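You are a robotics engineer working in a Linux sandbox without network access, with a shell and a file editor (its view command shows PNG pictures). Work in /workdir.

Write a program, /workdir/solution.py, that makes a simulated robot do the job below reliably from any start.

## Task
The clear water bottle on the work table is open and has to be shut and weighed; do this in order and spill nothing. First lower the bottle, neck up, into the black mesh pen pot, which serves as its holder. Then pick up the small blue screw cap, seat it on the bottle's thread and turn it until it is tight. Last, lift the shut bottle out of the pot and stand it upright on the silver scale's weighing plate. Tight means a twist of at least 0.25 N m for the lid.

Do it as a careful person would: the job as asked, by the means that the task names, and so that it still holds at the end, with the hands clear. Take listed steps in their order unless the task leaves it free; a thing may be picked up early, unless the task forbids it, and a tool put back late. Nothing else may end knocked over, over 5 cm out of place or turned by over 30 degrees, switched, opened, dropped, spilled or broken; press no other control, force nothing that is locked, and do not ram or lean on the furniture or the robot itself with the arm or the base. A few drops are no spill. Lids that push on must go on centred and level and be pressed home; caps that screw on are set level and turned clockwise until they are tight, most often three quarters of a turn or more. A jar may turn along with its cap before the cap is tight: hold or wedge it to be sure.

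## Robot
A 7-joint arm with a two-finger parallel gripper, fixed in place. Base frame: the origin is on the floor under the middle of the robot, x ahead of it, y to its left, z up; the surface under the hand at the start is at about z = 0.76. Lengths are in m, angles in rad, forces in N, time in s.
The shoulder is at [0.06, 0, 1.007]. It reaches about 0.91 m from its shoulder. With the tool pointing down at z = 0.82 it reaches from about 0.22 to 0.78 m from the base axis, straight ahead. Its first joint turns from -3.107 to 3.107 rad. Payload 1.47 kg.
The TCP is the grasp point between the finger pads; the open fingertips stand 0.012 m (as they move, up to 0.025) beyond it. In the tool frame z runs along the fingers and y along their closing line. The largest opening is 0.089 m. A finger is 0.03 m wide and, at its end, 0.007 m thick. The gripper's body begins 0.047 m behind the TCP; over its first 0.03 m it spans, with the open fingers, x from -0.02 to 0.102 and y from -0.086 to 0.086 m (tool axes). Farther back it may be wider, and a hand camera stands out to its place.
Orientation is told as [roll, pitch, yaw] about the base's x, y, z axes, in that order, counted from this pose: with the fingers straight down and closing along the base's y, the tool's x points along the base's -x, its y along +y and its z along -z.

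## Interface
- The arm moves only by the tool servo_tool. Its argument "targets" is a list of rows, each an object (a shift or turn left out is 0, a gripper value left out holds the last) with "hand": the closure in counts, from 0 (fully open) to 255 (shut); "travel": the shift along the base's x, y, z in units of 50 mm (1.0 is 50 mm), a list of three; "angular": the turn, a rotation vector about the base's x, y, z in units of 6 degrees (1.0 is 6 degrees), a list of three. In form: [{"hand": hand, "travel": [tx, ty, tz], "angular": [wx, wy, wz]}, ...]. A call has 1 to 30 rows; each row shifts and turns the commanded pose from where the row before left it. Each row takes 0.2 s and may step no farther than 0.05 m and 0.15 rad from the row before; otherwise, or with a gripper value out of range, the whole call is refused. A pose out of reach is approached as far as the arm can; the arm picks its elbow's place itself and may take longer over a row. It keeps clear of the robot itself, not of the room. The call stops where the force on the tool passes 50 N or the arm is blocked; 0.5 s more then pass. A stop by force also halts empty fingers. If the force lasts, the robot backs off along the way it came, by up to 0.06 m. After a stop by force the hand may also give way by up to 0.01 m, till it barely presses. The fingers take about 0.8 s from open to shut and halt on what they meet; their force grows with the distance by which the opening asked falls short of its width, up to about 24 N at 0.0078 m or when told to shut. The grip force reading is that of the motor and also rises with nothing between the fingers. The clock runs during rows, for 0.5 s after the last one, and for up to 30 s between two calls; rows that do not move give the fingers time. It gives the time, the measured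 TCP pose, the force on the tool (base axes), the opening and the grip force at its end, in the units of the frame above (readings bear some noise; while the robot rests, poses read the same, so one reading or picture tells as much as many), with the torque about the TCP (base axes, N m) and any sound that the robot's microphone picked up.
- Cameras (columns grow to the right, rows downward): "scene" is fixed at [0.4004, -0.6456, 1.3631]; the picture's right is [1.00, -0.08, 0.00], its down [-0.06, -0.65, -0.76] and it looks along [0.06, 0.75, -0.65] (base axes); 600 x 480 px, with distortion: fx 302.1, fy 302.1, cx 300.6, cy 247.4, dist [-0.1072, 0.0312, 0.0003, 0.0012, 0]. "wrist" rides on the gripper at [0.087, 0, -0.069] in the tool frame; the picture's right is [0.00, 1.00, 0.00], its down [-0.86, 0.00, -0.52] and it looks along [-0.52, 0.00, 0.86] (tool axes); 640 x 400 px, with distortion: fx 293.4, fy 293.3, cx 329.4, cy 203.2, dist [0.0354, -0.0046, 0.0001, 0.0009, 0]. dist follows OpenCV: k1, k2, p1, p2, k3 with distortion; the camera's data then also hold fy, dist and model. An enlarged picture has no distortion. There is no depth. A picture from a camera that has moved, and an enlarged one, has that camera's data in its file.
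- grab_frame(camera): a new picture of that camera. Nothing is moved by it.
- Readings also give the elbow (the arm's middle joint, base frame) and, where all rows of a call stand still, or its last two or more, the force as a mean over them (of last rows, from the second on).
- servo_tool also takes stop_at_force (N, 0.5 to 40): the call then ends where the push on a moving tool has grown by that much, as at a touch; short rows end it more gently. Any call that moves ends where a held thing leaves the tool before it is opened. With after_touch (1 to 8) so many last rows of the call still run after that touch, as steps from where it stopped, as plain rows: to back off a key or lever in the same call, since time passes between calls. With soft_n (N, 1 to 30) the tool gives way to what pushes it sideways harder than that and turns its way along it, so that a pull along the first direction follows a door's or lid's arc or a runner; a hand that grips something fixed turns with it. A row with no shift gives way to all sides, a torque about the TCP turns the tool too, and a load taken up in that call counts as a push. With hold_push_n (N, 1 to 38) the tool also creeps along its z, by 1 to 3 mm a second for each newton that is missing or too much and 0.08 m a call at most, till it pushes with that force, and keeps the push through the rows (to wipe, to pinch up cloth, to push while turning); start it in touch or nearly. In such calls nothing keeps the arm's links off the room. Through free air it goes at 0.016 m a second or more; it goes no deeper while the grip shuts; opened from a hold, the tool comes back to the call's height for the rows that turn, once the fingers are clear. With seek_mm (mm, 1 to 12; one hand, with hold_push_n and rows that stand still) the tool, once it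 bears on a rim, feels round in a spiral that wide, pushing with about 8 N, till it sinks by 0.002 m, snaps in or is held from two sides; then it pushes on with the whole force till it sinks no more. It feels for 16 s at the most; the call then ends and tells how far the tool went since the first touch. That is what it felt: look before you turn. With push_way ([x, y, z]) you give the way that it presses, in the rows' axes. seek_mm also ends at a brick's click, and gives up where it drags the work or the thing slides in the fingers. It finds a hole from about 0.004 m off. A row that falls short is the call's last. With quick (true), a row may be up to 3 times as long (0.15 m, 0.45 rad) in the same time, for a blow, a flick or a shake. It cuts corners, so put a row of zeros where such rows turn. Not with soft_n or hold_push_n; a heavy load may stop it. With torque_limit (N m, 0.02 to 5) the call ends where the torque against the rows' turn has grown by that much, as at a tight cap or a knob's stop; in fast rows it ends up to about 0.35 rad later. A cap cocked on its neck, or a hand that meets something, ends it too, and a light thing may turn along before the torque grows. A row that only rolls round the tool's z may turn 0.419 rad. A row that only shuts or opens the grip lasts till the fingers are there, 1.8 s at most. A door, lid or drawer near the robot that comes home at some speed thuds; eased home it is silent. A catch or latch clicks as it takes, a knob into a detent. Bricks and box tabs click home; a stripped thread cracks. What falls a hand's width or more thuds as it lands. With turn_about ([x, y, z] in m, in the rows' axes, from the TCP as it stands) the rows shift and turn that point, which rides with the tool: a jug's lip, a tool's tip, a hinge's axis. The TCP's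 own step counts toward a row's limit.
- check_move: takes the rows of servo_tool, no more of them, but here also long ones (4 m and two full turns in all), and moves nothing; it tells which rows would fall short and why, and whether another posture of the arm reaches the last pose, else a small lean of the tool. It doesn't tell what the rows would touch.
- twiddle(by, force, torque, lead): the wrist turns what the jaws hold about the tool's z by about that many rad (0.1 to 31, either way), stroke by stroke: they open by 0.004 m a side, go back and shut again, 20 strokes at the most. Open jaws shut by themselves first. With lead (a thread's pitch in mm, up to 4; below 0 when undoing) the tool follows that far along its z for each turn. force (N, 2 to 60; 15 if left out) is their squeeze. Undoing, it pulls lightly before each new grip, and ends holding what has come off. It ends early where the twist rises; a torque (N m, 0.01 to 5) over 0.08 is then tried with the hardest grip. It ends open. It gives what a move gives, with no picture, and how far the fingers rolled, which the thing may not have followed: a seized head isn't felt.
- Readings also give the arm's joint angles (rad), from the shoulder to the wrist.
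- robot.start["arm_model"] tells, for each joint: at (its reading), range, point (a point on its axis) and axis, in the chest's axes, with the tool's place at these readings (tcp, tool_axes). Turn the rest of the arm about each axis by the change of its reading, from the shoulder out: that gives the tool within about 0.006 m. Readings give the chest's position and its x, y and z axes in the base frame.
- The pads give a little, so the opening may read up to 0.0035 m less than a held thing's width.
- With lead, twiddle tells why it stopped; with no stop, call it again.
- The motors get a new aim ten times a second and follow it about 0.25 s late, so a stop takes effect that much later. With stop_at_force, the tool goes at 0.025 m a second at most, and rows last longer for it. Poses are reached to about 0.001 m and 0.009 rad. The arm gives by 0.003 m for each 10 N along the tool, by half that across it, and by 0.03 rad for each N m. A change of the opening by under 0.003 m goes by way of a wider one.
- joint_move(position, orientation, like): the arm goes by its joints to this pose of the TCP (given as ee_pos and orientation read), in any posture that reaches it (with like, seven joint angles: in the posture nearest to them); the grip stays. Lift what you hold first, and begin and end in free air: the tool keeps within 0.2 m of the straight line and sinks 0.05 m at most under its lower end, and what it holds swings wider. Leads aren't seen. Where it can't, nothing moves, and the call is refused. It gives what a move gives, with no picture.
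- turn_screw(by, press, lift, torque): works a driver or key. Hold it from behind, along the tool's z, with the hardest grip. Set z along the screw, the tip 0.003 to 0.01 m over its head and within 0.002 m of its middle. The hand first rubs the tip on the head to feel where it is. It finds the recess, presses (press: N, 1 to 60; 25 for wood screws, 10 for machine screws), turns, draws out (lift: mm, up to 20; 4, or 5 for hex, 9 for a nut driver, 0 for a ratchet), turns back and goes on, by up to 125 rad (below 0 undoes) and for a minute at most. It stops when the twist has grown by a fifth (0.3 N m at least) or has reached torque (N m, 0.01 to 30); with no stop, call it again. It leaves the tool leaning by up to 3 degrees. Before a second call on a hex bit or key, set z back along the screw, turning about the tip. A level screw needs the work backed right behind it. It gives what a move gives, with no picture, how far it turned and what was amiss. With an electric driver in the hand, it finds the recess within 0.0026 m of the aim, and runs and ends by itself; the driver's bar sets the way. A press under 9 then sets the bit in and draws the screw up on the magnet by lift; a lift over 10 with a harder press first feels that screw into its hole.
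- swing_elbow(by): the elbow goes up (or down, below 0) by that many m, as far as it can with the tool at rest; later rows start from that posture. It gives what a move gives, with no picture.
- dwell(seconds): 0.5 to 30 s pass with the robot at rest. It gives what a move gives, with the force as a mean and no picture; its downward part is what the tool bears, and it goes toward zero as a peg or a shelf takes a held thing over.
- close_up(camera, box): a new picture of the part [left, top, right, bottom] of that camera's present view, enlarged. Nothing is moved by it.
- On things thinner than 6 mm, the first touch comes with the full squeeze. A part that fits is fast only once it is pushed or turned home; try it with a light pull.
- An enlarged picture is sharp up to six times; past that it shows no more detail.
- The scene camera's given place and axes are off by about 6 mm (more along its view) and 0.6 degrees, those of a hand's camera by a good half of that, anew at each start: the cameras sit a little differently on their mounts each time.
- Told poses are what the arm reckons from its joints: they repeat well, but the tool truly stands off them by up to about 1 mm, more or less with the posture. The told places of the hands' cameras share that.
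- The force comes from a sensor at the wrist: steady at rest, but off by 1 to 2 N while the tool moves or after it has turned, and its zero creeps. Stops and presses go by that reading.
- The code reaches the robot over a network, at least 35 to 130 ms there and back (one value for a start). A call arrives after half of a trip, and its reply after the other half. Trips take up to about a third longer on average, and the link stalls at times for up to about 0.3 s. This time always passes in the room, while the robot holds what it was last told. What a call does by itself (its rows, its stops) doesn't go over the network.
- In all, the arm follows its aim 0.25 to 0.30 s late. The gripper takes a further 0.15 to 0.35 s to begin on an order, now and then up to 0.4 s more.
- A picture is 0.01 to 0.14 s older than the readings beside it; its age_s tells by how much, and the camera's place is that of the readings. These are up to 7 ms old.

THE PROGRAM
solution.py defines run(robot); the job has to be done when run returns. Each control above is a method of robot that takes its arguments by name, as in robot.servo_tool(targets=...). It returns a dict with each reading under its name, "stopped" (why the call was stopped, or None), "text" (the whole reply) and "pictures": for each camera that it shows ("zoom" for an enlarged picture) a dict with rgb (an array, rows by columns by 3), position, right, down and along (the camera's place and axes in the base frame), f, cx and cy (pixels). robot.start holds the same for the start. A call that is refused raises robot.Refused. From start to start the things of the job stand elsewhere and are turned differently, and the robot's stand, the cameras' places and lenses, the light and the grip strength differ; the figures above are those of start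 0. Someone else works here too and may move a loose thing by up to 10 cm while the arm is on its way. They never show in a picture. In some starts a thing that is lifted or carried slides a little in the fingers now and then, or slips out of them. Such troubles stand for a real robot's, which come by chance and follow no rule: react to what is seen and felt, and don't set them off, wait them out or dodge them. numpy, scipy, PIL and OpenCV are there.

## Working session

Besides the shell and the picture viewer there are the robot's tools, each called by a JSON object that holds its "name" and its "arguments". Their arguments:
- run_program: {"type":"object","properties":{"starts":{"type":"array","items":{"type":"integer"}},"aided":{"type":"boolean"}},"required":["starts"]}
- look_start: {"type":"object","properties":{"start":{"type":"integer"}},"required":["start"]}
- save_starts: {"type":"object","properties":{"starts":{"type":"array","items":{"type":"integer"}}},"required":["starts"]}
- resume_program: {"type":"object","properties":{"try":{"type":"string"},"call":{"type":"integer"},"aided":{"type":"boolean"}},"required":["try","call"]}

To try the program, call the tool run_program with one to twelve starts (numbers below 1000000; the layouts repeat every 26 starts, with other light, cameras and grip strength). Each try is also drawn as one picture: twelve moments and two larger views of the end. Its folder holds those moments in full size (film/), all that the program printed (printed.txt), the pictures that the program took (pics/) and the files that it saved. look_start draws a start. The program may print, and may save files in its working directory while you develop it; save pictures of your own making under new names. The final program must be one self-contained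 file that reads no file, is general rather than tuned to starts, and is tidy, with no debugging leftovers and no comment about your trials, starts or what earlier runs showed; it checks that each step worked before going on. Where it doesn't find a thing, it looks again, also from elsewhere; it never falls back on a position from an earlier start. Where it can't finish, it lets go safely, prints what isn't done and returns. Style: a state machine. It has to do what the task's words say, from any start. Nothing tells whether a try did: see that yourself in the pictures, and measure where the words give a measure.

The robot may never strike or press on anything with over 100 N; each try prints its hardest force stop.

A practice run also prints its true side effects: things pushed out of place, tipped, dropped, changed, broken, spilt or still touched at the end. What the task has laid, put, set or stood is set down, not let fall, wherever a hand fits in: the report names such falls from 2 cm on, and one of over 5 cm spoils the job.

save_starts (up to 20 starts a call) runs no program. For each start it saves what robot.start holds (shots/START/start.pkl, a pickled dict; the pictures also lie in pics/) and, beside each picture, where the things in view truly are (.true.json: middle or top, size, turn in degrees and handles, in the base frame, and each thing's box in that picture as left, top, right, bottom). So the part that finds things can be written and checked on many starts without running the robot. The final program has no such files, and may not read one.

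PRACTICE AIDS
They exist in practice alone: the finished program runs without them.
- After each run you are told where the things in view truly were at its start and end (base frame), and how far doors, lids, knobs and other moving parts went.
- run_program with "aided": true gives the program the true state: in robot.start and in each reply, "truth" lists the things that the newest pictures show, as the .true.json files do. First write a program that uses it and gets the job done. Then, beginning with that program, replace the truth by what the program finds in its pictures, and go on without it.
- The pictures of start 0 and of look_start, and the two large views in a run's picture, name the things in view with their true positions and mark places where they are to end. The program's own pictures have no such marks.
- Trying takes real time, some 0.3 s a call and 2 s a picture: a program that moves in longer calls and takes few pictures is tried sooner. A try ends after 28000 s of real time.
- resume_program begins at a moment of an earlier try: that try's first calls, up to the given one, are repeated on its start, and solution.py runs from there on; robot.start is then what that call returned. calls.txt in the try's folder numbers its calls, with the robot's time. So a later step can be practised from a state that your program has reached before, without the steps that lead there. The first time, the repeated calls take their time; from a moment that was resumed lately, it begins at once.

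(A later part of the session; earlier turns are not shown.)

View /workdir/v/a2.png

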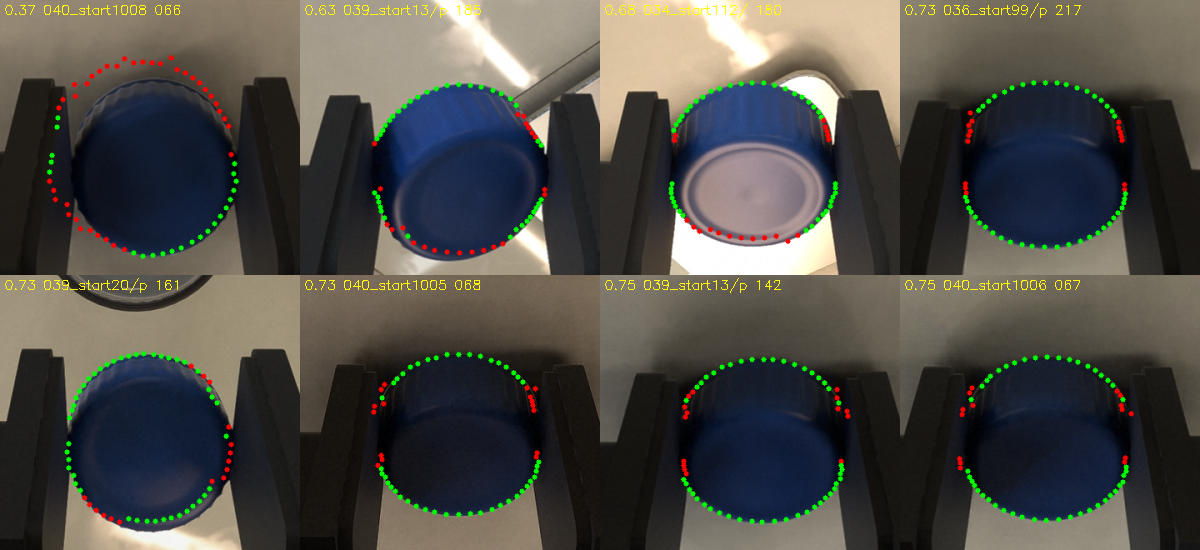

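```bash
cd /workdir && ls && cmp solution.py final.py && cmp final.py final_v4.py && wc -l solution.py && sed -n 1,420p solution.py
```

```text
c1.py
data.py
dev.py
e1.py
e10.py
e11.py
e2.py
e3.py
e4.py
e5.py
e6.py
e7.py
e8.py
e9.py
edit1.py
edit2.py
exp_faults.py
exp_side.py
final.py
final_v1.py
final_v2.py
final_v3.py
final_v4.py
h1.py
h2.py
h3.py
held.pkl
kin.py
lg.sh
lib.py
log.txt
mk.sh
mont.py
mounts.pkl
obs.pkl
pic.py
pics
preset102.py
preset102b.py
preset102c.py
runs
sc.pkl
sc.py
sc2.py
sc3.py
sc4.pkl
sc4.py
sc5.py
sc6.py
see.py
shots
show.py
slides.py
solution.py
start0
summ.py
summ2.py
t1.py
t2.py
t3.py
t4.py
t5.py
t6.py
t7.py
t8.py
t9.py
t_held.py
t_side.py
v
1182 solution.py
"""Stand the open water bottle in the pen pot, screw its cap on, and put it on the scale.

The job is a state machine (class Job). The things are found in the pictures by their
build, and measured closely with the wrist camera right before the hand goes for them.
Every contact is made under a force guard and checked by height, opening or load.
"""

from collections import Counter, defaultdict, namedtuple
from contextlib import suppress
from itertools import combinations

import cv2
import numpy as np
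from scipy.optimize import least_squares
from scipy.spatial.transform import Rotation

UP = np.array([0.0, 0.0, 1.0])
FLAT = np.array([1.0, 1.0, 0.0])

# The robot (m, rad).
SHOULDER = np.array([0.06, 0.0, 1.007])
WRIST_BACK, WRIST_ASIDE = 0.247, 0.076      # the wrist joint, seen from the TCP
WRIST_RANGE = (0.14, 0.630)                 # its usable distance from the shoulder
FINGERTIP = 0.025                           # beyond the TCP, with the fingers nearly shut
FINGER_HALF_WIDTH = 0.015
TOOL_AT_ZERO = np.diag([-1.0, 1.0, -1.0])
HAND_BALLS = np.array([                     # x, y, z and radius, in the tool frame
    [0.087, 0, -0.07, 0.025], [-0.05, 0, -0.10, 0.03], [0, 0.06, -0.04, 0.026],
    [0, -0.06, -0.04, 0.026], [0, 0.033, 0.005, 0.018], [0, -0.033, 0.005, 0.018],
    [0, 0, -0.10, 0.055], [0, 0, -0.17, 0.045], [0, 0, -0.25, 0.05]])
NECK_WIDTHS, CAP_WIDTHS = (0.022, 0.036), (0.028, 0.035)       # openings that tell of a hold
OPEN, AROUND, LOOSE, ON_TOP, SHUT = 0, 100, 130, 188, 255      # closures, in counts

# The things (m): heights above the foot of each, and what they stand on.
TABLE = 0.76
POT_FLOOR = TABLE + 0.004
PAN = TABLE + 0.018
POT_RIM = TABLE + 0.098
POT_RADIUS, SCALE_RADIUS = 0.041, 0.13
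CAP_RADIUS, CAP_HEIGHT = 0.016, 0.013
NECK_GRIP = 0.189                           # where the fingertips take the bottle
LIP = 0.213
CAP_SEATED = 0.2066                         # the cap's lower edge, set on the thread
CAP_TOP = 0.2165                            # its top, screwed down
THREAD_LEAD = 0.003 / (2 * np.pi)           # per rad
CLEAR = TABLE + 0.27                        # the empty hand passes over everything
CARRY = POT_RIM + 0.025                     # the foot of a carried bottle

TIPPING_LEANS = np.radians([-25, 55])       # between these the hand stays clear of the table
SEATING_OFFSETS = (0, 0, 0, 0.0015, -0.0015, 0.003, -0.003)    # of the aim, attempt by attempt
SNUG, TIGHT, TWIST_MARGIN = 0.09, 0.25, 0.06                   # N m
LIGHT_PUSH, HARD_PUSH = 14.0, 44.5          # N on the cap, to keep the bottle from turning along


class Setback(Exception):
    """A step did not work out; the job takes stock and tries again."""


class OutOfReach(Setback):
    """The arm could not take a pose."""


class Slip(Setback):
    """The robot stopped because what it held has left the fingers."""


# ---------------------------------------------------------------- geometry

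def turn(vector):
    return Rotation.from_rotvec(vector).as_matrix()


def turn_between(first, second):
    return Rotation.from_matrix(second @ first.T).as_rotvec()


def level(angle):
    return np.array([np.cos(angle), np.sin(angle), 0.0])


def azimuth(point):
    return np.arctan2(point[1] - SHOULDER[1], point[0] - SHOULDER[0])


def gap(first, second):
    return np.linalg.norm((first - second) * FLAT)


def at_height(point, z):
    return np.array([point[0], point[1], z])


def swivels_across(foot, top, most):
    """The swivels, up to the most, at which the fingers close across a cap whose top faces that way."""
    if top[2]:
        return np.radians(np.arange(-most, most + 1, 15))
    along = (np.arctan2(top[1], top[0]) - azimuth(foot)) % np.pi
    return [swivel for swivel in (along, along - np.pi) if abs(swivel) <= np.radians(most)]


def tool_axes(heading, lean):
    """The fingers point down, leaning toward the heading; the camera is on that side."""
    x = np.cos(lean) * level(heading) + np.sin(lean) * UP
    z = np.sin(lean) * level(heading) - np.cos(lean) * UP
    return np.column_stack([x, np.cross(z, x), z])


def placing(tool_point, target, axes):
    """The pose with these axes that brings a point of the tool frame to the target."""
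    return target - axes @ tool_point, axes


def in_reach(position, axes):
    z = axes[:, 2]
    wrist = position - WRIST_BACK * z - SHOULDER
    along = wrist @ z
    across = np.linalg.norm(wrist - along * z)
    return WRIST_RANGE[0] < np.hypot(along, across - WRIST_ASIDE) < WRIST_RANGE[1]


def least_lean(targets, ahead=FINGERTIP, swivel=0.0):
    """The least lean at which the point that far ahead of the TCP reaches all targets."""
    for lean in np.radians(np.arange(0, 61, 2)):
        if all(in_reach(*placing(ahead * UP, target, tool_axes(azimuth(target) + swivel, lean)))
               for target in targets):
            return lean
    raise OutOfReach("a thing is out of reach")


def pointing(target, distance):
    """A pose whose fingers point at the target from that far, clear of all things."""
    distance = max(distance, CLEAR - target[2])
    axes = tool_axes(azimuth(target), least_lean([target], distance))
    position = target - distance * axes[:, 2]
    return at_height(position, max(position[2], CLEAR)), axes


def clearance(position, axes, top, radius):
    """How far the hand keeps from an upright cylinder with that top and radius."""
    offsets = position + HAND_BALLS[:, :3] @ axes.T - top
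    return (np.maximum(np.linalg.norm(offsets * FLAT, axis=1) - radius, offsets[:, 2]) - HAND_BALLS[:, 3]).min()


# ---------------------------------------------------------------- pictures

class View:
    """A picture, split into lightness and two hues, with the camera that took it."""

    def __init__(self, picture, mount=np.zeros(6)):
        self.told_position = np.array(picture["position"], float)
        self.told_axes = np.array([picture[key] for key in ("right", "down", "along")], float)
        self.focal = np.array([picture["f"], picture.get("fy", picture["f"])], float)
        self.middle = np.array([picture["cx"], picture["cy"]], float)
        self.lens = picture.get("dist")
        self.remount(mount)
        red, green, blue = np.log(np.asarray(picture["rgb"], np.float32) + 12).transpose(2, 0, 1)
        self.size = np.array(red.shape[::-1])
        self.light, self.blue, self.green = (
            image - np.median(image) for image in ((red + green + blue) / 3, blue - red, green - red))

    def remount(self, mount):
        """Correct the told camera by a shift and a turn in its own axes."""
        self.position = self.told_position + mount[:3] @ self.told_axes
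        self.axes = turn(mount[3:]) @ self.told_axes

    def local(self, points):
        return (points - self.position) @ self.axes.T

    def project(self, points):
        local = self.local(points)
        depth = np.maximum(local[..., 2], 1e-3)
        x, y = (np.clip(local[..., k] / depth, -1.6, 1.6) for k in (0, 1))
        if self.lens is not None:
            k1, k2, p1, p2, k3 = self.lens
            r2 = x * x + y * y
            gain = 1 + r2 * (k1 + r2 * (k2 + r2 * k3))
            x, y = (x * gain + 2 * p1 * x * y + p2 * (r2 + 2 * x * x),
                    y * gain + 2 * p2 * x * y + p1 * (r2 + 2 * y * y))
        return np.stack([x, y], -1) * self.focal + self.middle

    def shows(self, points):
        pixels = self.project(points)
        return np.all((pixels > 4) & (pixels < self.size - 5), -1)


def sample(image, pixels):
    return cv2.remap(image, pixels.astype(np.float32), None, cv2.INTER_LINEAR,
                     borderMode=cv2.BORDER_REPLICATE)


def blurred(image, sigma):
    return cv2.GaussianBlur(image, (0, 0), sigma)


class Plan:
    """A view laid out on level planes over a place; level circles are round there."""

    STEP = 0.002

    def __init__(self, view, place, reach):
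        self.view, self.base = view, place[2]
        ticks = np.arange(-reach, reach, self.STEP)
        self.xy = np.dstack(np.meshgrid(ticks, ticks)) + place[:2]

    def points(self, height):
        return np.dstack([self.xy, np.full(self.xy.shape[:2], self.base + height)])

    def lay(self, image, height):
        return sample(image, self.view.project(self.points(height)))

    def band(self, laid, inner, outer):
        """The mean over a ring round each point."""
        n = int(outer / self.STEP) + 1
        radius = np.hypot(*np.mgrid[-n:n + 1, -n:n + 1]) * self.STEP
        inside = np.minimum(outer - radius, radius - inner if inner else 1)
        kernel = np.clip(inside / self.STEP + 0.5, 0, 1).astype(np.float32)
        return cv2.filter2D(laid, -1, kernel / kernel.sum(), borderType=cv2.BORDER_REPLICATE)

    def contrast(self, image, height, ring, *others):
        """By how much one ring round each point stands out from all the others."""
        laid = self.lay(image, height)
        rest = np.max([self.band(laid, *other) for other in others], axis=0)
        return np.maximum(self.band(laid, *ring) - rest, 0)

    def peaks(self, score, height, count=3):
        score = score * self.view.shows(self.points(height))
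        top = (score >= cv2.dilate(score, np.ones((15, 15)))) & (score > 0)
        values, places = score[top], self.xy[top]
        return [(values[k], at_height(places[k], self.base)) for k in np.argsort(-values)[:count]]


def spot_cap(plan):
    """A small, deep blue disc."""
    blue = np.clip(plan.view.blue, 0.2, 1.0)
    return plan.peaks(plan.contrast(blue, 0.010, (0, 0.014), (0.022, 0.032)), 0.010)


def spot_bottle(plan):
    """A hollow blue ring, with the streaky neck above it and the greyish water below."""
    view = plan.view
    ring = plan.contrast(np.clip(view.blue, 0, 0.7), 0.199, (0.0125, 0.0165), (0.019, 0.023), (0, 0.008))
    water = plan.contrast(np.clip(view.blue, -0.1, 0.25), 0.138, (0, 0.028), (0.035, 0.045))
    streaks = np.minimum(np.abs(view.light - blurred(view.light, 1.5)), 0.1)
    neck = plan.contrast(streaks, 0.207, (0.008, 0.016), (0.020, 0.028))
    return plan.peaks(np.cbrt(ring * water * neck), 0.199)


def spot_shut_bottle(plan):
    """The cap's blue disc, at the height of the bottle's top."""
    blue = np.clip(plan.view.blue, 0.2, 1.0)
    return plan.peaks(plan.contrast(blue, 0.208, (0, 0.014), (0.023, 0.030)), 0.208)


def spot_pot(plan):
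    """A dark floor with a dark rim above it."""
    dark = np.clip(-plan.view.light, 0, 1.0)
    floor = plan.contrast(dark, 0.004, (0, 0.034), (0.046, 0.056))
    rim = plan.contrast(dark, 0.096, (0.037, 0.041), (0.044, 0.048))
    return plan.peaks(np.sqrt(floor * rim), 0.05)


def frame(middle, half, corner, count):
    """Points on the straight sides of a rectangle, and their normals, as complex numbers."""
    along = np.linspace(-1, 1, count)
    upright, across = half.real + 1j * along * (half.imag - corner), along * (half.real - corner) + 1j * half.imag
    return middle + np.concatenate([upright, -upright, across, -across]), np.repeat([1, 1j], 2 * count)


def spot_scale(plan):
    """The edges of a plate, a display and a round, dark button; gives the middle of the pan."""
    view, button = plan.view, 0.055 - 0.104j
    plate, display = frame(-0.018j, 0.0845 + 0.1095j, 0.02, 12), frame(-0.104j, 0.031 + 0.012j, 0.004, 5)

    # The squared slope tells the direction of an edge, whichever of its sides is the brighter.
    laid = [blurred(plan.lay(image, 0), 0.7) for image in (view.light, 0.7 * view.blue, view.green)]
    slopes = np.array([cv2.Sobel(image, -1, 1, 0) + 1j * cv2.Sobel(image, -1, 0, 1) for image in laid])
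    power, shown = (np.abs(slopes) ** 2).sum(0), view.shows(plan.points(0))
    if not shown.any():
        return []
    edges = (slopes ** 2).sum(0) * shown / (power + max(4 * np.median(power[shown]), 1e-3))
    edges = np.dstack([edges.real, edges.imag]).astype(np.float32)

    y, x = np.mgrid[-7:8, -7:8] * plan.STEP
    ring = np.exp(-((np.hypot(x, y) - 0.0095) / 0.002) ** 2)
    ring = ring / ring.sum() * np.exp(2j * np.arctan2(y, x))
    roundness = cv2.filter2D(edges[..., 0], -1, ring.real) + cv2.filter2D(edges[..., 1], -1, ring.imag)
    darkness = np.minimum(10 * plan.contrast(-view.light, 0, (0, 0.009), (0.012, 0.016)), 1)
    edges = blurred(edges, 1.0)
    spins = np.exp(1j * np.radians(np.arange(0, 360, 1.5)))[:, None]

    def agreement(pans, points, normals):
        cells = (pans + points * spins - complex(*plan.xy[0, 0])) / plan.STEP
        found = sample(edges, np.dstack([cells.real, cells.imag])) @ [1, 1j]
        return np.maximum((found / (normals * spins) ** 2).real.mean(1), 0)

    fits = []
    for likeness, seed in plan.peaks(darkness * roundness, 0, 30):
        pans = complex(*seed[:2]) - button * spins
        score = agreement(pans, *plate) * np.sqrt(agreement(pans, *display) * likeness)
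        pan = pans[score.argmax(), 0]
        fits.append((score.max(), np.array([pan.real, pan.imag, plan.base])))
    return sorted(fits, key=lambda fit: -fit[0])[:3]


# A kind of thing: its finder, the score that is sure, the height of its foot on the
# table, the level circles (radius, height) whose hull is its outline in a picture, and the
# side on which that outline is clear (1: toward the camera, -1: away from it, 0: all round).
Kind = namedtuple("Kind", "name spot sure_score base circles side")
BOTTLE = Kind("bottle", spot_bottle, 0.045, TABLE, ((0.0156, 0.1982), (0.0158, 0.1987)), 1)
SHUT_BOTTLE = Kind("shut bottle", spot_shut_bottle, 0.3, TABLE, ((0.0157, 0.1983), (0.0151, 0.2135)), -1)
CAP = Kind("cap", spot_cap, 0.45, TABLE, ((0.0159, 0.0), (0.0151, 0.0105)), 0)
UPTURNED_CAP = CAP._replace(circles=((0.0157, 0.0112),))
POT = Kind("pot", spot_pot, 0.48, TABLE, ((0.0397, 0.0), (0.0409, 0.096)), -1)
SCALE = Kind("scale", spot_scale, 0.27, PAN, ((0.1, 0.0),), 0)

CIRCLE = np.array([level(angle) for angle in np.radians(np.arange(0, 360, 1.5))])
OUTWARD = CIRCLE[::4, :2]


def middle_of(kind, foot):
    return foot + UP * np.mean([height for _, height in kind.circles])


def trace(view, kind, guess, slack):
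    """Fit the outline of a thing to the edges in an enlarged view.

    Returns the place of its foot, and whether most of the outline lies on an edge.
    The height of the foot is held to that of the guess within about the slack.
    """
    image = blurred(np.clip(-view.light, -0.2, 1.2) if kind.name == POT.name else np.clip(view.blue, 0, 1.2), 1.0)
    model = np.concatenate([CIRCLE * radius + UP * height for radius, height in kind.circles])
    foot = guess
    for width in (0.0025, 0.0015, 0.001, 0.0007):
        pixels = view.project(foot + model)
        outermost = (pixels @ OUTWARD.T).argmax(0)
        ray = view.position - middle_of(kind, foot)
        clear = kind.side * CIRCLE[outermost % len(CIRCLE)] @ ray > -0.13 * ray[2]
        used = clear & view.shows(foot + model[outermost])
        if used.sum() < 20:
            return foot, False
        points, normals, starts = model[outermost[used]], OUTWARD[used], pixels[outermost[used]]
        scale = view.focal[0] / view.local(middle_of(kind, foot))[2]
        steps = np.arange(-int(width * scale) - 3, int(width * scale) + 4)
        profile = sample(image, starts[:, None] + steps[:, None] * normals[:, None])
        drop = cv2.blur(profile[:, :-4] - profile[:, 4:], (3, 1))
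        edges = starts + steps[2 + drop.argmax(1), None] * normals
        weight = np.clip(drop.max(1) / 0.3, 0, 1)

        def misses(place):
            return ((view.project(place + points) - edges) * normals).sum(1) / scale

        def costs(place):
            return np.append(np.arctan(misses(place) / 0.0004) * weight, (place[2] - guess[2]) / slack)

        foot = least_squares(costs, foot, x_scale=0.001).x
    share = np.mean((np.abs(misses(foot)) < 0.0005) & (weight > 0.25))
    return foot, share > 0.6 and abs(foot[2] - guess[2]) < 0.012


def is_upturned(view, foot):
    """Whether the cap shows a narrow rim round a dark hollow, and not its even top."""
    def rings(radii):
        return sample(view.light, view.project(foot + UP * CAP_HEIGHT + radii[:, None, None] * CIRCLE))
    return np.median(rings(np.linspace(0.0125, 0.0145, 5)).max(0) - rings(np.linspace(0.009, 0.0115, 6)).min(0)) > 0.65


def trace_lying_cap(view, guess):
    """Fit a cap that lies on its side to the blue patch in an enlarged view; returns as trace_cap does."""
    count, patches, sizes, _ = cv2.connectedComponentsWithStats((blurred(view.blue, 1.0) > 0.45).astype(np.uint8))
    if count < 2:
        return guess, False, UP
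    patch = patches == 1 + sizes[1:, cv2.CC_STAT_AREA].argmax()
    extent = (np.argwhere(patch)[:, ::-1] @ OUTWARD.T).max(0)
    scale, radius, half = view.focal[0] / view.local(guess)[2], 0.0154, 0.0054

    def pixels(pose, circles):
        points = np.concatenate([CIRCLE * size + UP * along for size, along in circles])
        axes = turn(pose[2] * UP) @ turn([0, np.pi / 2, 0])
        return view.project(points @ axes.T + at_height(pose, guess[2] + radius))

    def misses(pose):
        return ((pixels(pose, ((radius, -half), (radius, half))) @ OUTWARD.T).max(0) - extent) / scale

    fits = [least_squares(misses, [*guess[:2], heading], x_scale=[0.001, 0.001, 0.1]) for heading in (0, 1, 2)]
    fit = min(fits, key=lambda fit: fit.cost)
    foot, axis = at_height(fit.x, guess[2]), level(fit.x[2])
    near = np.copysign(1, axis @ (view.position - foot))
    near_face = sample(view.light, pixels(fit.x, [(size, near * half) for size in (0.003, 0.006, 0.009)])[None])
    hollow = np.median(near_face) < np.percentile(view.light[patch], 75) - 0.4
    return foot, np.abs(fit.fun).mean() < 0.001, axis * (-near if hollow else near)


def trace_cap(view, guess, slack):
    """The foot of the loose cap, whether it fits, and the way that its top faces."""
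    foot, fits = trace(view, CAP, guess, slack)
    upturned = is_upturned(view, foot)
    if upturned:
        foot, fits = trace(view, UPTURNED_CAP, guess, slack)
    if not fits:
        return trace_lying_cap(view, guess)
    return foot, True, -UP if upturned else UP


class Eyes:
    """The wrist camera, with the correction of its mount."""

    def __init__(self, robot):
        self.robot = robot
        self.mount = np.zeros(6)
        self.calibrated = False
        self.zoom = None            # the last enlarged view
        self.cap_top = UP           # the way that the loose cap's top faced at the last look

    def look(self):
        return View(self.robot.grab_frame(camera="wrist")["pictures"]["wrist"], self.mount)

    def spot(self, view, kind, near, reach=0.2):
        """The likeliest places of a thing, each with its score as a share of a sure one."""
        return [(score / kind.sure_score, foot) for score, foot in kind.spot(Plan(view, near, reach))]
```

```bash
cd /workdir && sed -n 420,820p solution.py
```

```text
    def enlarge(self, view, kind, foot):
        middle = middle_of(kind, foot)
        radius = 2.0 * max(radius for radius, _ in kind.circles)
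        half = np.clip(view.focal[0] * radius / view.local(middle)[2], 34, 190) * np.array([1.6, 1])
        corner = np.clip(view.project(middle) - half, 0, view.size - 2 * half)
        box = [int(value) for value in (*corner, *(corner + 2 * half))]
        self.zoom = View(self.robot.close_up(camera="wrist", box=box)["pictures"]["zoom"], self.mount)
        return self.zoom

    def measure(self, kind, near):
        """The foot of the thing, if it stands within about 0.15 m of that place, else None."""
        view, slack = self.look(), 0.0007 if self.calibrated else 0.004
        if kind is SCALE:
            return next((foot for score, foot in self.spot(view, kind, near, 0.3) if score > 1), None)
        for score, guess in self.spot(view, kind, near):
            if score > 0.5:
                zoom = self.enlarge(view, kind, guess)
                if kind is CAP:
                    foot, fits, self.cap_top = trace_cap(zoom, guess, slack)
                else:
                    foot, fits = trace(zoom, kind, guess, slack)
                if fits:
                    return foot
        return None

    def calibrate(self, sightings):
        """Find the mount that makes all (view, point) sightings of the bottle's ring agree."""
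        seen = [(view, view.local(point)) for view, point in sightings]
        first = at_height(sightings[0][1], middle_of(BOTTLE, UP * TABLE)[2])

        def costs(values):
            mount, shift = values[:6], values[6:]
            rows = [mount / np.repeat([0.003, 0.005], 3), [shift[2] / 0.0007]]
            for view, local in seen:
                view.remount(mount)
                miss, ray = view.local(first + shift) - local, local / np.linalg.norm(local)
                rows += [np.cross(miss, ray) / 0.0003, [miss @ ray / 0.001]]
            return np.concatenate(rows)

        fit = least_squares(costs, np.zeros(9), x_scale=0.001)
        if np.abs(fit.fun).max() > 4:
            raise Setback("the looks at the bottle don't agree")
        self.mount, self.calibrated = fit.x[:6], True


# ---------------------------------------------------------------- motion

def eased(count):
    u = np.linspace(0, 1, count + 1)[1:]
    return 0.4 * u + 0.6 * u * u * (3 - 2 * u)


def row_count(distance, angle, speed, spin):
    return int(max(2, np.ceil(distance / speed / 0.2), np.ceil(angle / spin / 0.2)))


class Arm:
    """Moves the tool to absolute poses, keeping track of the commanded one."""

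    def __init__(self, robot):
        self.robot = robot
        self.reading = robot.start
        self.position, self.axes = self.measured()

    def measured(self):
        axes = Rotation.from_euler("xyz", self.reading["orientation"]).as_matrix() @ TOOL_AT_ZERO
        return np.array(self.reading["ee_pos"], float), axes

    def point(self, tool_point):
        position, axes = self.measured()
        return position + axes @ tool_point

    def follow(self, poses, hand=None, **guards):
        """Go through the poses. True if one of the guards ended the move."""
        for first in range(0, len(poses), 30):
            rows, start = [], self.position
            for position, axes in poses[first:first + 30]:
                rows.append({"travel": ((position - self.position) / 0.05).tolist(),
                             "angular": (np.degrees(turn_between(self.axes, axes)) / 6).tolist(),
                             **({} if hand is None else {"hand": hand})})
                self.position, self.axes = position, axes
            self.reading = self.robot.servo_tool(targets=rows, **guards)
            why = self.reading["stopped"]
            if not why:
                if "out of reach" in self.reading["text"]:
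                    self.position, self.axes = self.measured()
                    raise OutOfReach("a pose is out of reach")
                continue
            if "line" in why:
                way = (self.position - start) / max(np.linalg.norm(self.position - start), 1e-9)
                self.position = start + way * ((self.measured()[0] - start) @ way)
            else:
                self.position, self.axes = self.measured()
            if guards and "asked" in why:
                return True
            raise (Slip if "left the tool" in why else Setback)(why)
        return False

    def leg(self, start, end, speed, spin, pivot):
        """Poses that take a point of the tool frame along a straight line."""
        first, last = (position + axes @ pivot for position, axes in (start, end))
        twist = turn_between(start[1], end[1])
        count = row_count(np.linalg.norm(end[0] - start[0]), np.linalg.norm(twist), speed, spin)
        return [placing(pivot, first + k * (last - first), turn(k * twist) @ start[1]) for k in eased(count)]

    def line(self, position, axes=None, speed=0.1, spin=0.5, pivot=np.zeros(3), **options):
        end = position, self.axes if axes is None else axes
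        return self.follow(self.leg((self.position, self.axes), end, speed, spin, pivot), **options)

    def shift(self, by, **options):
        return self.line(self.position + by, **options)

    def swing(self, position, axes, speed=0.16, hand=None):
        """Go round the base to a pose in free air, and make sure of being there."""
        def polar(position, axes):
            angle = azimuth(position)
            twist = turn_between(tool_axes(0, 0), turn(-angle * UP) @ axes)
            return np.array([gap(position, SHOULDER), angle, position[2], *twist])

        start, end = polar(self.position, self.axes), polar(position, axes)
        change = end - start
        distance = np.linalg.norm(change[:3] * [1, max(start[0], end[0]), 1])
        count = row_count(distance, abs(change[1]) + np.linalg.norm(change[3:]), speed, 0.55)
        poses = [(at_height(SHOULDER + radius * level(angle), z), turn(angle * UP) @ turn(twist) @ tool_axes(0, 0))
                 for radius, angle, z, *twist in start + eased(count)[:, None] * change]
        self.follow(poses, hand)
        for _ in range(3):
            if self.is_at(position, axes):
                return
            self.position, self.axes = self.measured()
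            self.line(position, axes)
        raise OutOfReach("the arm does not reach its pose")

    def approach(self, position, axes, speed=0.16):
        """Swing toward a pose for a look; it will do to get as near as the arm can."""
        with suppress(OutOfReach):
            self.swing(position, axes, speed)

    def is_at(self, position, axes):
        now = self.measured()
        return np.linalg.norm(now[0] - position) < 0.006 and np.linalg.norm(turn_between(now[1], axes)) < 0.03

    def repose(self, position, axes):
        """Go by the joints to a pose, into the plain posture with the elbow up. False if refused."""
        angles = Rotation.from_matrix(axes @ TOOL_AT_ZERO).as_euler("xyz")
        try:
            self.reading = self.robot.joint_move(position=position.tolist(), orientation=angles.tolist(),
                                                 like=[float(azimuth(position)), -0.5, 0, 1.8, 0, 1.2, 0])
        except self.robot.Refused:
            return False
        self.position, self.axes = (position, axes) if self.is_at(position, axes) else self.measured()
        return True

    def rise(self, z=CLEAR, **options):
        """Go up to that height at least, drawing in as far as the arm's reach demands."""
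        position = at_height(self.position, max(z, self.position[2]))
        while not in_reach(position, self.axes) and gap(position, SHOULDER) > 0.4:
            position = position - 0.005 * level(azimuth(position))
        if options or self.position[2] < z:
            self.line(position, **options)

    def hand(self, closure):
        """Set the fingers; returns their opening."""
        self.follow([(self.position, self.axes)], closure)
        return self.reading["opening"]

    def push(self):
        """The upward force on the tool, at rest."""
        self.reading = self.robot.dwell(seconds=0.5)
        return self.reading["contact_force"][2]

    def twist(self):
        """The torque about the vertical that opposes a clockwise turn, as last read."""
        return self.reading["torque"][2]

    def lower(self, depth, force=3.0):
        """Go down by that much at most. True if something was touched."""
        return self.shift(-depth * UP, speed=0.05, stop_at_force=force)


# ---------------------------------------------------------------- the job

class Job:
    """The state machine. Each state is a method that returns the name of the next one."""

    STEPS = ("the bottle is not in the pot", "the cap is not on its thread", "the cap is not run down",
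             "the cap is not tight", "the bottle is not on the scale")
    MOST_VISITS = 14

    def __init__(self, robot):
        self.robot = robot
        self.arm, self.eyes = Arm(robot), Eyes(robot)
        self.done = 0               # how many of the STEPS are behind
        self.places = {}            # the foot of each thing, where it was last seen
        self.not_at = defaultdict(list)     # where each was looked for in vain
        self.first_places = []      # where the things stood at first; the table lies between these
        self.held = None            # the name of the thing in the hand
        self.held_foot = None       # its foot, in the tool frame
        self.lean = 0.0             # the lean of the tool that keeps it upright
        self.home = None            # the pose in which it was taken
        self.empty_push = 0.0       # the force reading just before it was taken
        self.cap_seen = None        # the cap's foot as the camera saw it at the grip, in the tool frame
        self.slide = None           # how far it has slid in the fingers since
        self.cap_place = None       # the cap's lower edge, once it sits on the neck
        self.turned = 0.0           # how far it has been turned there
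        self.visits = Counter()

    def run(self):
        state = "survey"
        while state != "end":
            self.visits[state] += 1
            if self.visits[state] > self.MOST_VISITS * (3 if state in ("survey", "recover", "review_neck") else 1):
                break
            try:
                state = getattr(self, state)()
            except (Setback, self.robot.Refused) as setback:
                print(f"{state}: {setback}")
                state = "recover"
        self.finish()

    def finish(self):
        try:
            self.let_go()
        except (Setback, self.robot.Refused) as setback:
            print(f"could not get clear: {setback}")
        if self.done < len(self.STEPS):
            print("Not done: " + "; ".join(self.STEPS[self.done:]) + ".")
        else:
            print("Done: the bottle is shut tight and stands on the scale.")

    # -- finding things

    def wanted(self):
        """The things whose places the rest of the job needs from a survey."""
        return {0: (BOTTLE, POT, CAP, SCALE), 1: (CAP,), 4: (SHUT_BOTTLE, SCALE)}.get(self.done, ())

    def note(self, view, kinds, best):
        for kind in kinds:
            for score, foot in self.eyes.spot(view, kind, at_height(SHOULDER, kind.base), 0.96):
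                ruled_out = score < 1 and any(gap(foot, place) < 0.03 for place in self.not_at[kind.name])
                if score > best.get(kind.name, (0.6, None))[0] and not ruled_out:
                    best[kind.name] = score, foot

    def survey(self):
        """Look over the table from above, from one place after another, till all is seen."""
        kinds, best = self.wanted(), {}
        hints = list(self.places.values())
        if not hints:
            rough = {}
            for picture in self.robot.start["pictures"].values():
                self.note(View(picture), (POT, CAP, SCALE), rough)
            hints = [foot for score, foot in rough.values() if score > 1] or [self.arm.position]
        middle = np.clip(np.mean([azimuth(hint) for hint in hints]), -1.0, 1.2)
        posed = False
        for radius, z, lean in ((0.38, 1.28, 0.62), (0.46, 1.22, 0.9), (0.36, 1.18, 0.3)):
            for aside in (0, 0.35, -0.35, -0.7, 0.7):
                heading = np.clip(middle + aside, -1.3, 1.55)
                pose = at_height(SHOULDER + radius * level(heading), z), tool_axes(heading, lean)
                posed = posed or self.arm.repose(*pose)
                if not self.arm.is_at(*pose):
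                    self.arm.approach(*pose)
                self.note(self.eyes.look(), kinds, best)
                sure = all(score > 1 for score, _ in best.values())
                if len(best) == len(kinds) and (aside == 0.7 or aside and sure):
                    self.places.update({name: foot for name, (_, foot) in best.items()})
                    for name in best.keys() - {POT.name, SCALE.name}:
                        self.places[name] = self.footing(self.places[name])
                    self.first_places = self.first_places or list(self.places.values())
                    return self.next_step()
        missing = [kind.name for kind in kinds if kind.name not in best]
        raise Setback("not found: " + ", ".join(missing))

    def footing(self, place):
        """That place, at the height of what a thing stands on there."""
        for kind, radius, z in ((POT, 0.03, POT_FLOOR), (SCALE, 0.085, PAN)):
            if gap(place, self.places[kind.name]) < radius:
                return at_height(place, z)
        return at_height(place, TABLE)

    def next_step(self):
        if not self.eyes.calibrated:
            return "calibrate"
        return ("take_bottle", "take_cap", "run_down", "tighten", "take_shut_bottle")[self.done]

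    def find(self, kind, poses_for):
        """Measure a thing from the poses that its last place suggests, following it if it has moved."""
        for _ in range(4):
            last = self.places[kind.name]
            for pose in filter(lambda pose: in_reach(*pose), poses_for(last)):
                self.arm.approach(*pose, speed=0.12 if self.held else 0.16)
                foot = self.eyes.measure(kind, last)
                if foot is not None:
                    break
            else:
                self.not_at[kind.name].append(last)
                raise Setback(f"the {kind.name} is not where it was")
            foot = self.places[kind.name] = at_height(foot, last[2])
            if gap(foot, last) < 0.015:
                return foot
        raise Setback(f"the {kind.name} does not keep its place")

    def inspect(self, kind, farther=0.0):
        """Find a thing from close by, with the empty hand."""
        def poses_for(foot):
            for distance, roll in ((0.13, 0), (0.22, 0.7), (0.22, -0.7)):
                position, axes = pointing(middle_of(kind, foot), distance + farther)
                yield position, axes @ turn(roll * UP)
        return self.find(kind, poses_for)

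    def beside(self, kind, aside):
        """Find a thing past the carried bottle, which is held about that far to its side."""
        def poses_for(foot):
            radius = gap(foot, SHOULDER)
            side = np.copysign(aside, azimuth(self.arm.position) - azimuth(foot))
            for share, outward, higher in ((1, 0.025, 0), (1.3, 0, 0), (-1, 0.025, 0), (1, -0.05, 0.06)):
                heading = azimuth(foot) + share * side / radius
                yield self.holding_at(at_height(SHOULDER + (radius + outward) * level(heading), CARRY + higher))
        return self.find(kind, poses_for)

    def calibrate(self):
        """Look at the bottle's ring from several sides to learn how the camera sits on the hand."""
        foot, sightings = self.inspect(BOTTLE), []
        for distance, roll in ((0.21, 0), (0.11, -1.4), (0.11, 1.4), (0.11, 0)):
            position, axes = pointing(middle_of(BOTTLE, foot), distance)
            self.arm.approach(position, axes @ turn(roll * UP))
            seen = self.eyes.measure(BOTTLE, foot)
            if seen is not None:
                sightings.append((self.eyes.zoom, middle_of(BOTTLE, seen)))
        if len(sightings) < 3:
            raise Setback("the bottle's ring is not seen well")
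        self.eyes.calibrate(sightings)
        return self.next_step()

    # -- holding things

    def holding_at(self, foot, swivel=0.0, extra_lean=0.0):
        """The pose that has the held thing's foot at that place."""
        return placing(self.held_foot, foot, tool_axes(azimuth(foot) + swivel, self.lean + extra_lean))

    def take(self, name, foot, lean, widths):
        """Shut the fingers on a thing and check its width."""
        self.empty_push = self.arm.push()
        self.held, self.lean, self.home = name, lean, (self.arm.position, self.arm.axes)
        position, axes = self.arm.measured()
        self.held_foot = axes.T @ (foot - position)
        if not widths[0] < self.arm.hand(SHUT) < widths[1]:
            self.release()
            raise Setback(f"the {name} is not between the fingers")

    def release(self):
        self.arm.hand(AROUND)
        self.held = None
        self.arm.rise(self.arm.position[2] + 0.04, speed=0.06)
        self.arm.rise(hand=OPEN)

    def bears_bottle(self):
        return self.arm.push() < self.empty_push - 2.0

    def set_down(self, z):
        """Lower the held thing till it rests, on a surface at about that height or above it.

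        Returns by how much its foot is higher than that.
        """
        height = self.arm.point(self.held_foot)[2] - z
        for _ in range(5):
            touched = self.arm.lower(height + 0.008)
            before, height = height, self.arm.point(self.held_foot)[2] - z
            if not touched or height < 0.003 or before - height < 0.001:
                break
        return height

    def let_go(self):
        """Put what is held back where it was taken, and get clear."""
        if self.held and self.arm.reading["opening"] > 0.02:
            position, axes = self.home
            rest = (position + axes @ self.held_foot)[2]
            lifted = position + UP * (0.25 if self.held == CAP.name else CARRY - rest)
            for aside in (0, 0.1, -0.1):
                place = lifted + aside * level(azimuth(position) + np.pi / 2)
                if gap(self.arm.position, place) > 0.01:
                    self.arm.rise(place[2])
                    self.arm.swing(place, axes, speed=0.12)
                if self.set_down(min(rest, TABLE)) < 0.03:
                    break
        if self.held or self.arm.reading["opening"] < 0.08:
            self.release()
        self.arm.rise(CLEAR + 0.05)

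    def recover(self):
        self.let_go()
        if self.done == 1 and self.visits["seat_cap"]:
            return "review_neck"
        return "survey" if self.wanted() else self.next_step()

    def take_by_neck(self, kind, goal):
        """Grip the bottle at its neck, with a lean that reaches the goal too, and lift it."""
        foot = self.inspect(kind)
        beyond = goal + 0.04 * level(azimuth(goal))
        lean = least_lean([at_height(place, CARRY + NECK_GRIP) for place in (foot, beyond)])
        tips = np.array([-0.012 * np.sin(lean), 0, FINGERTIP])
```

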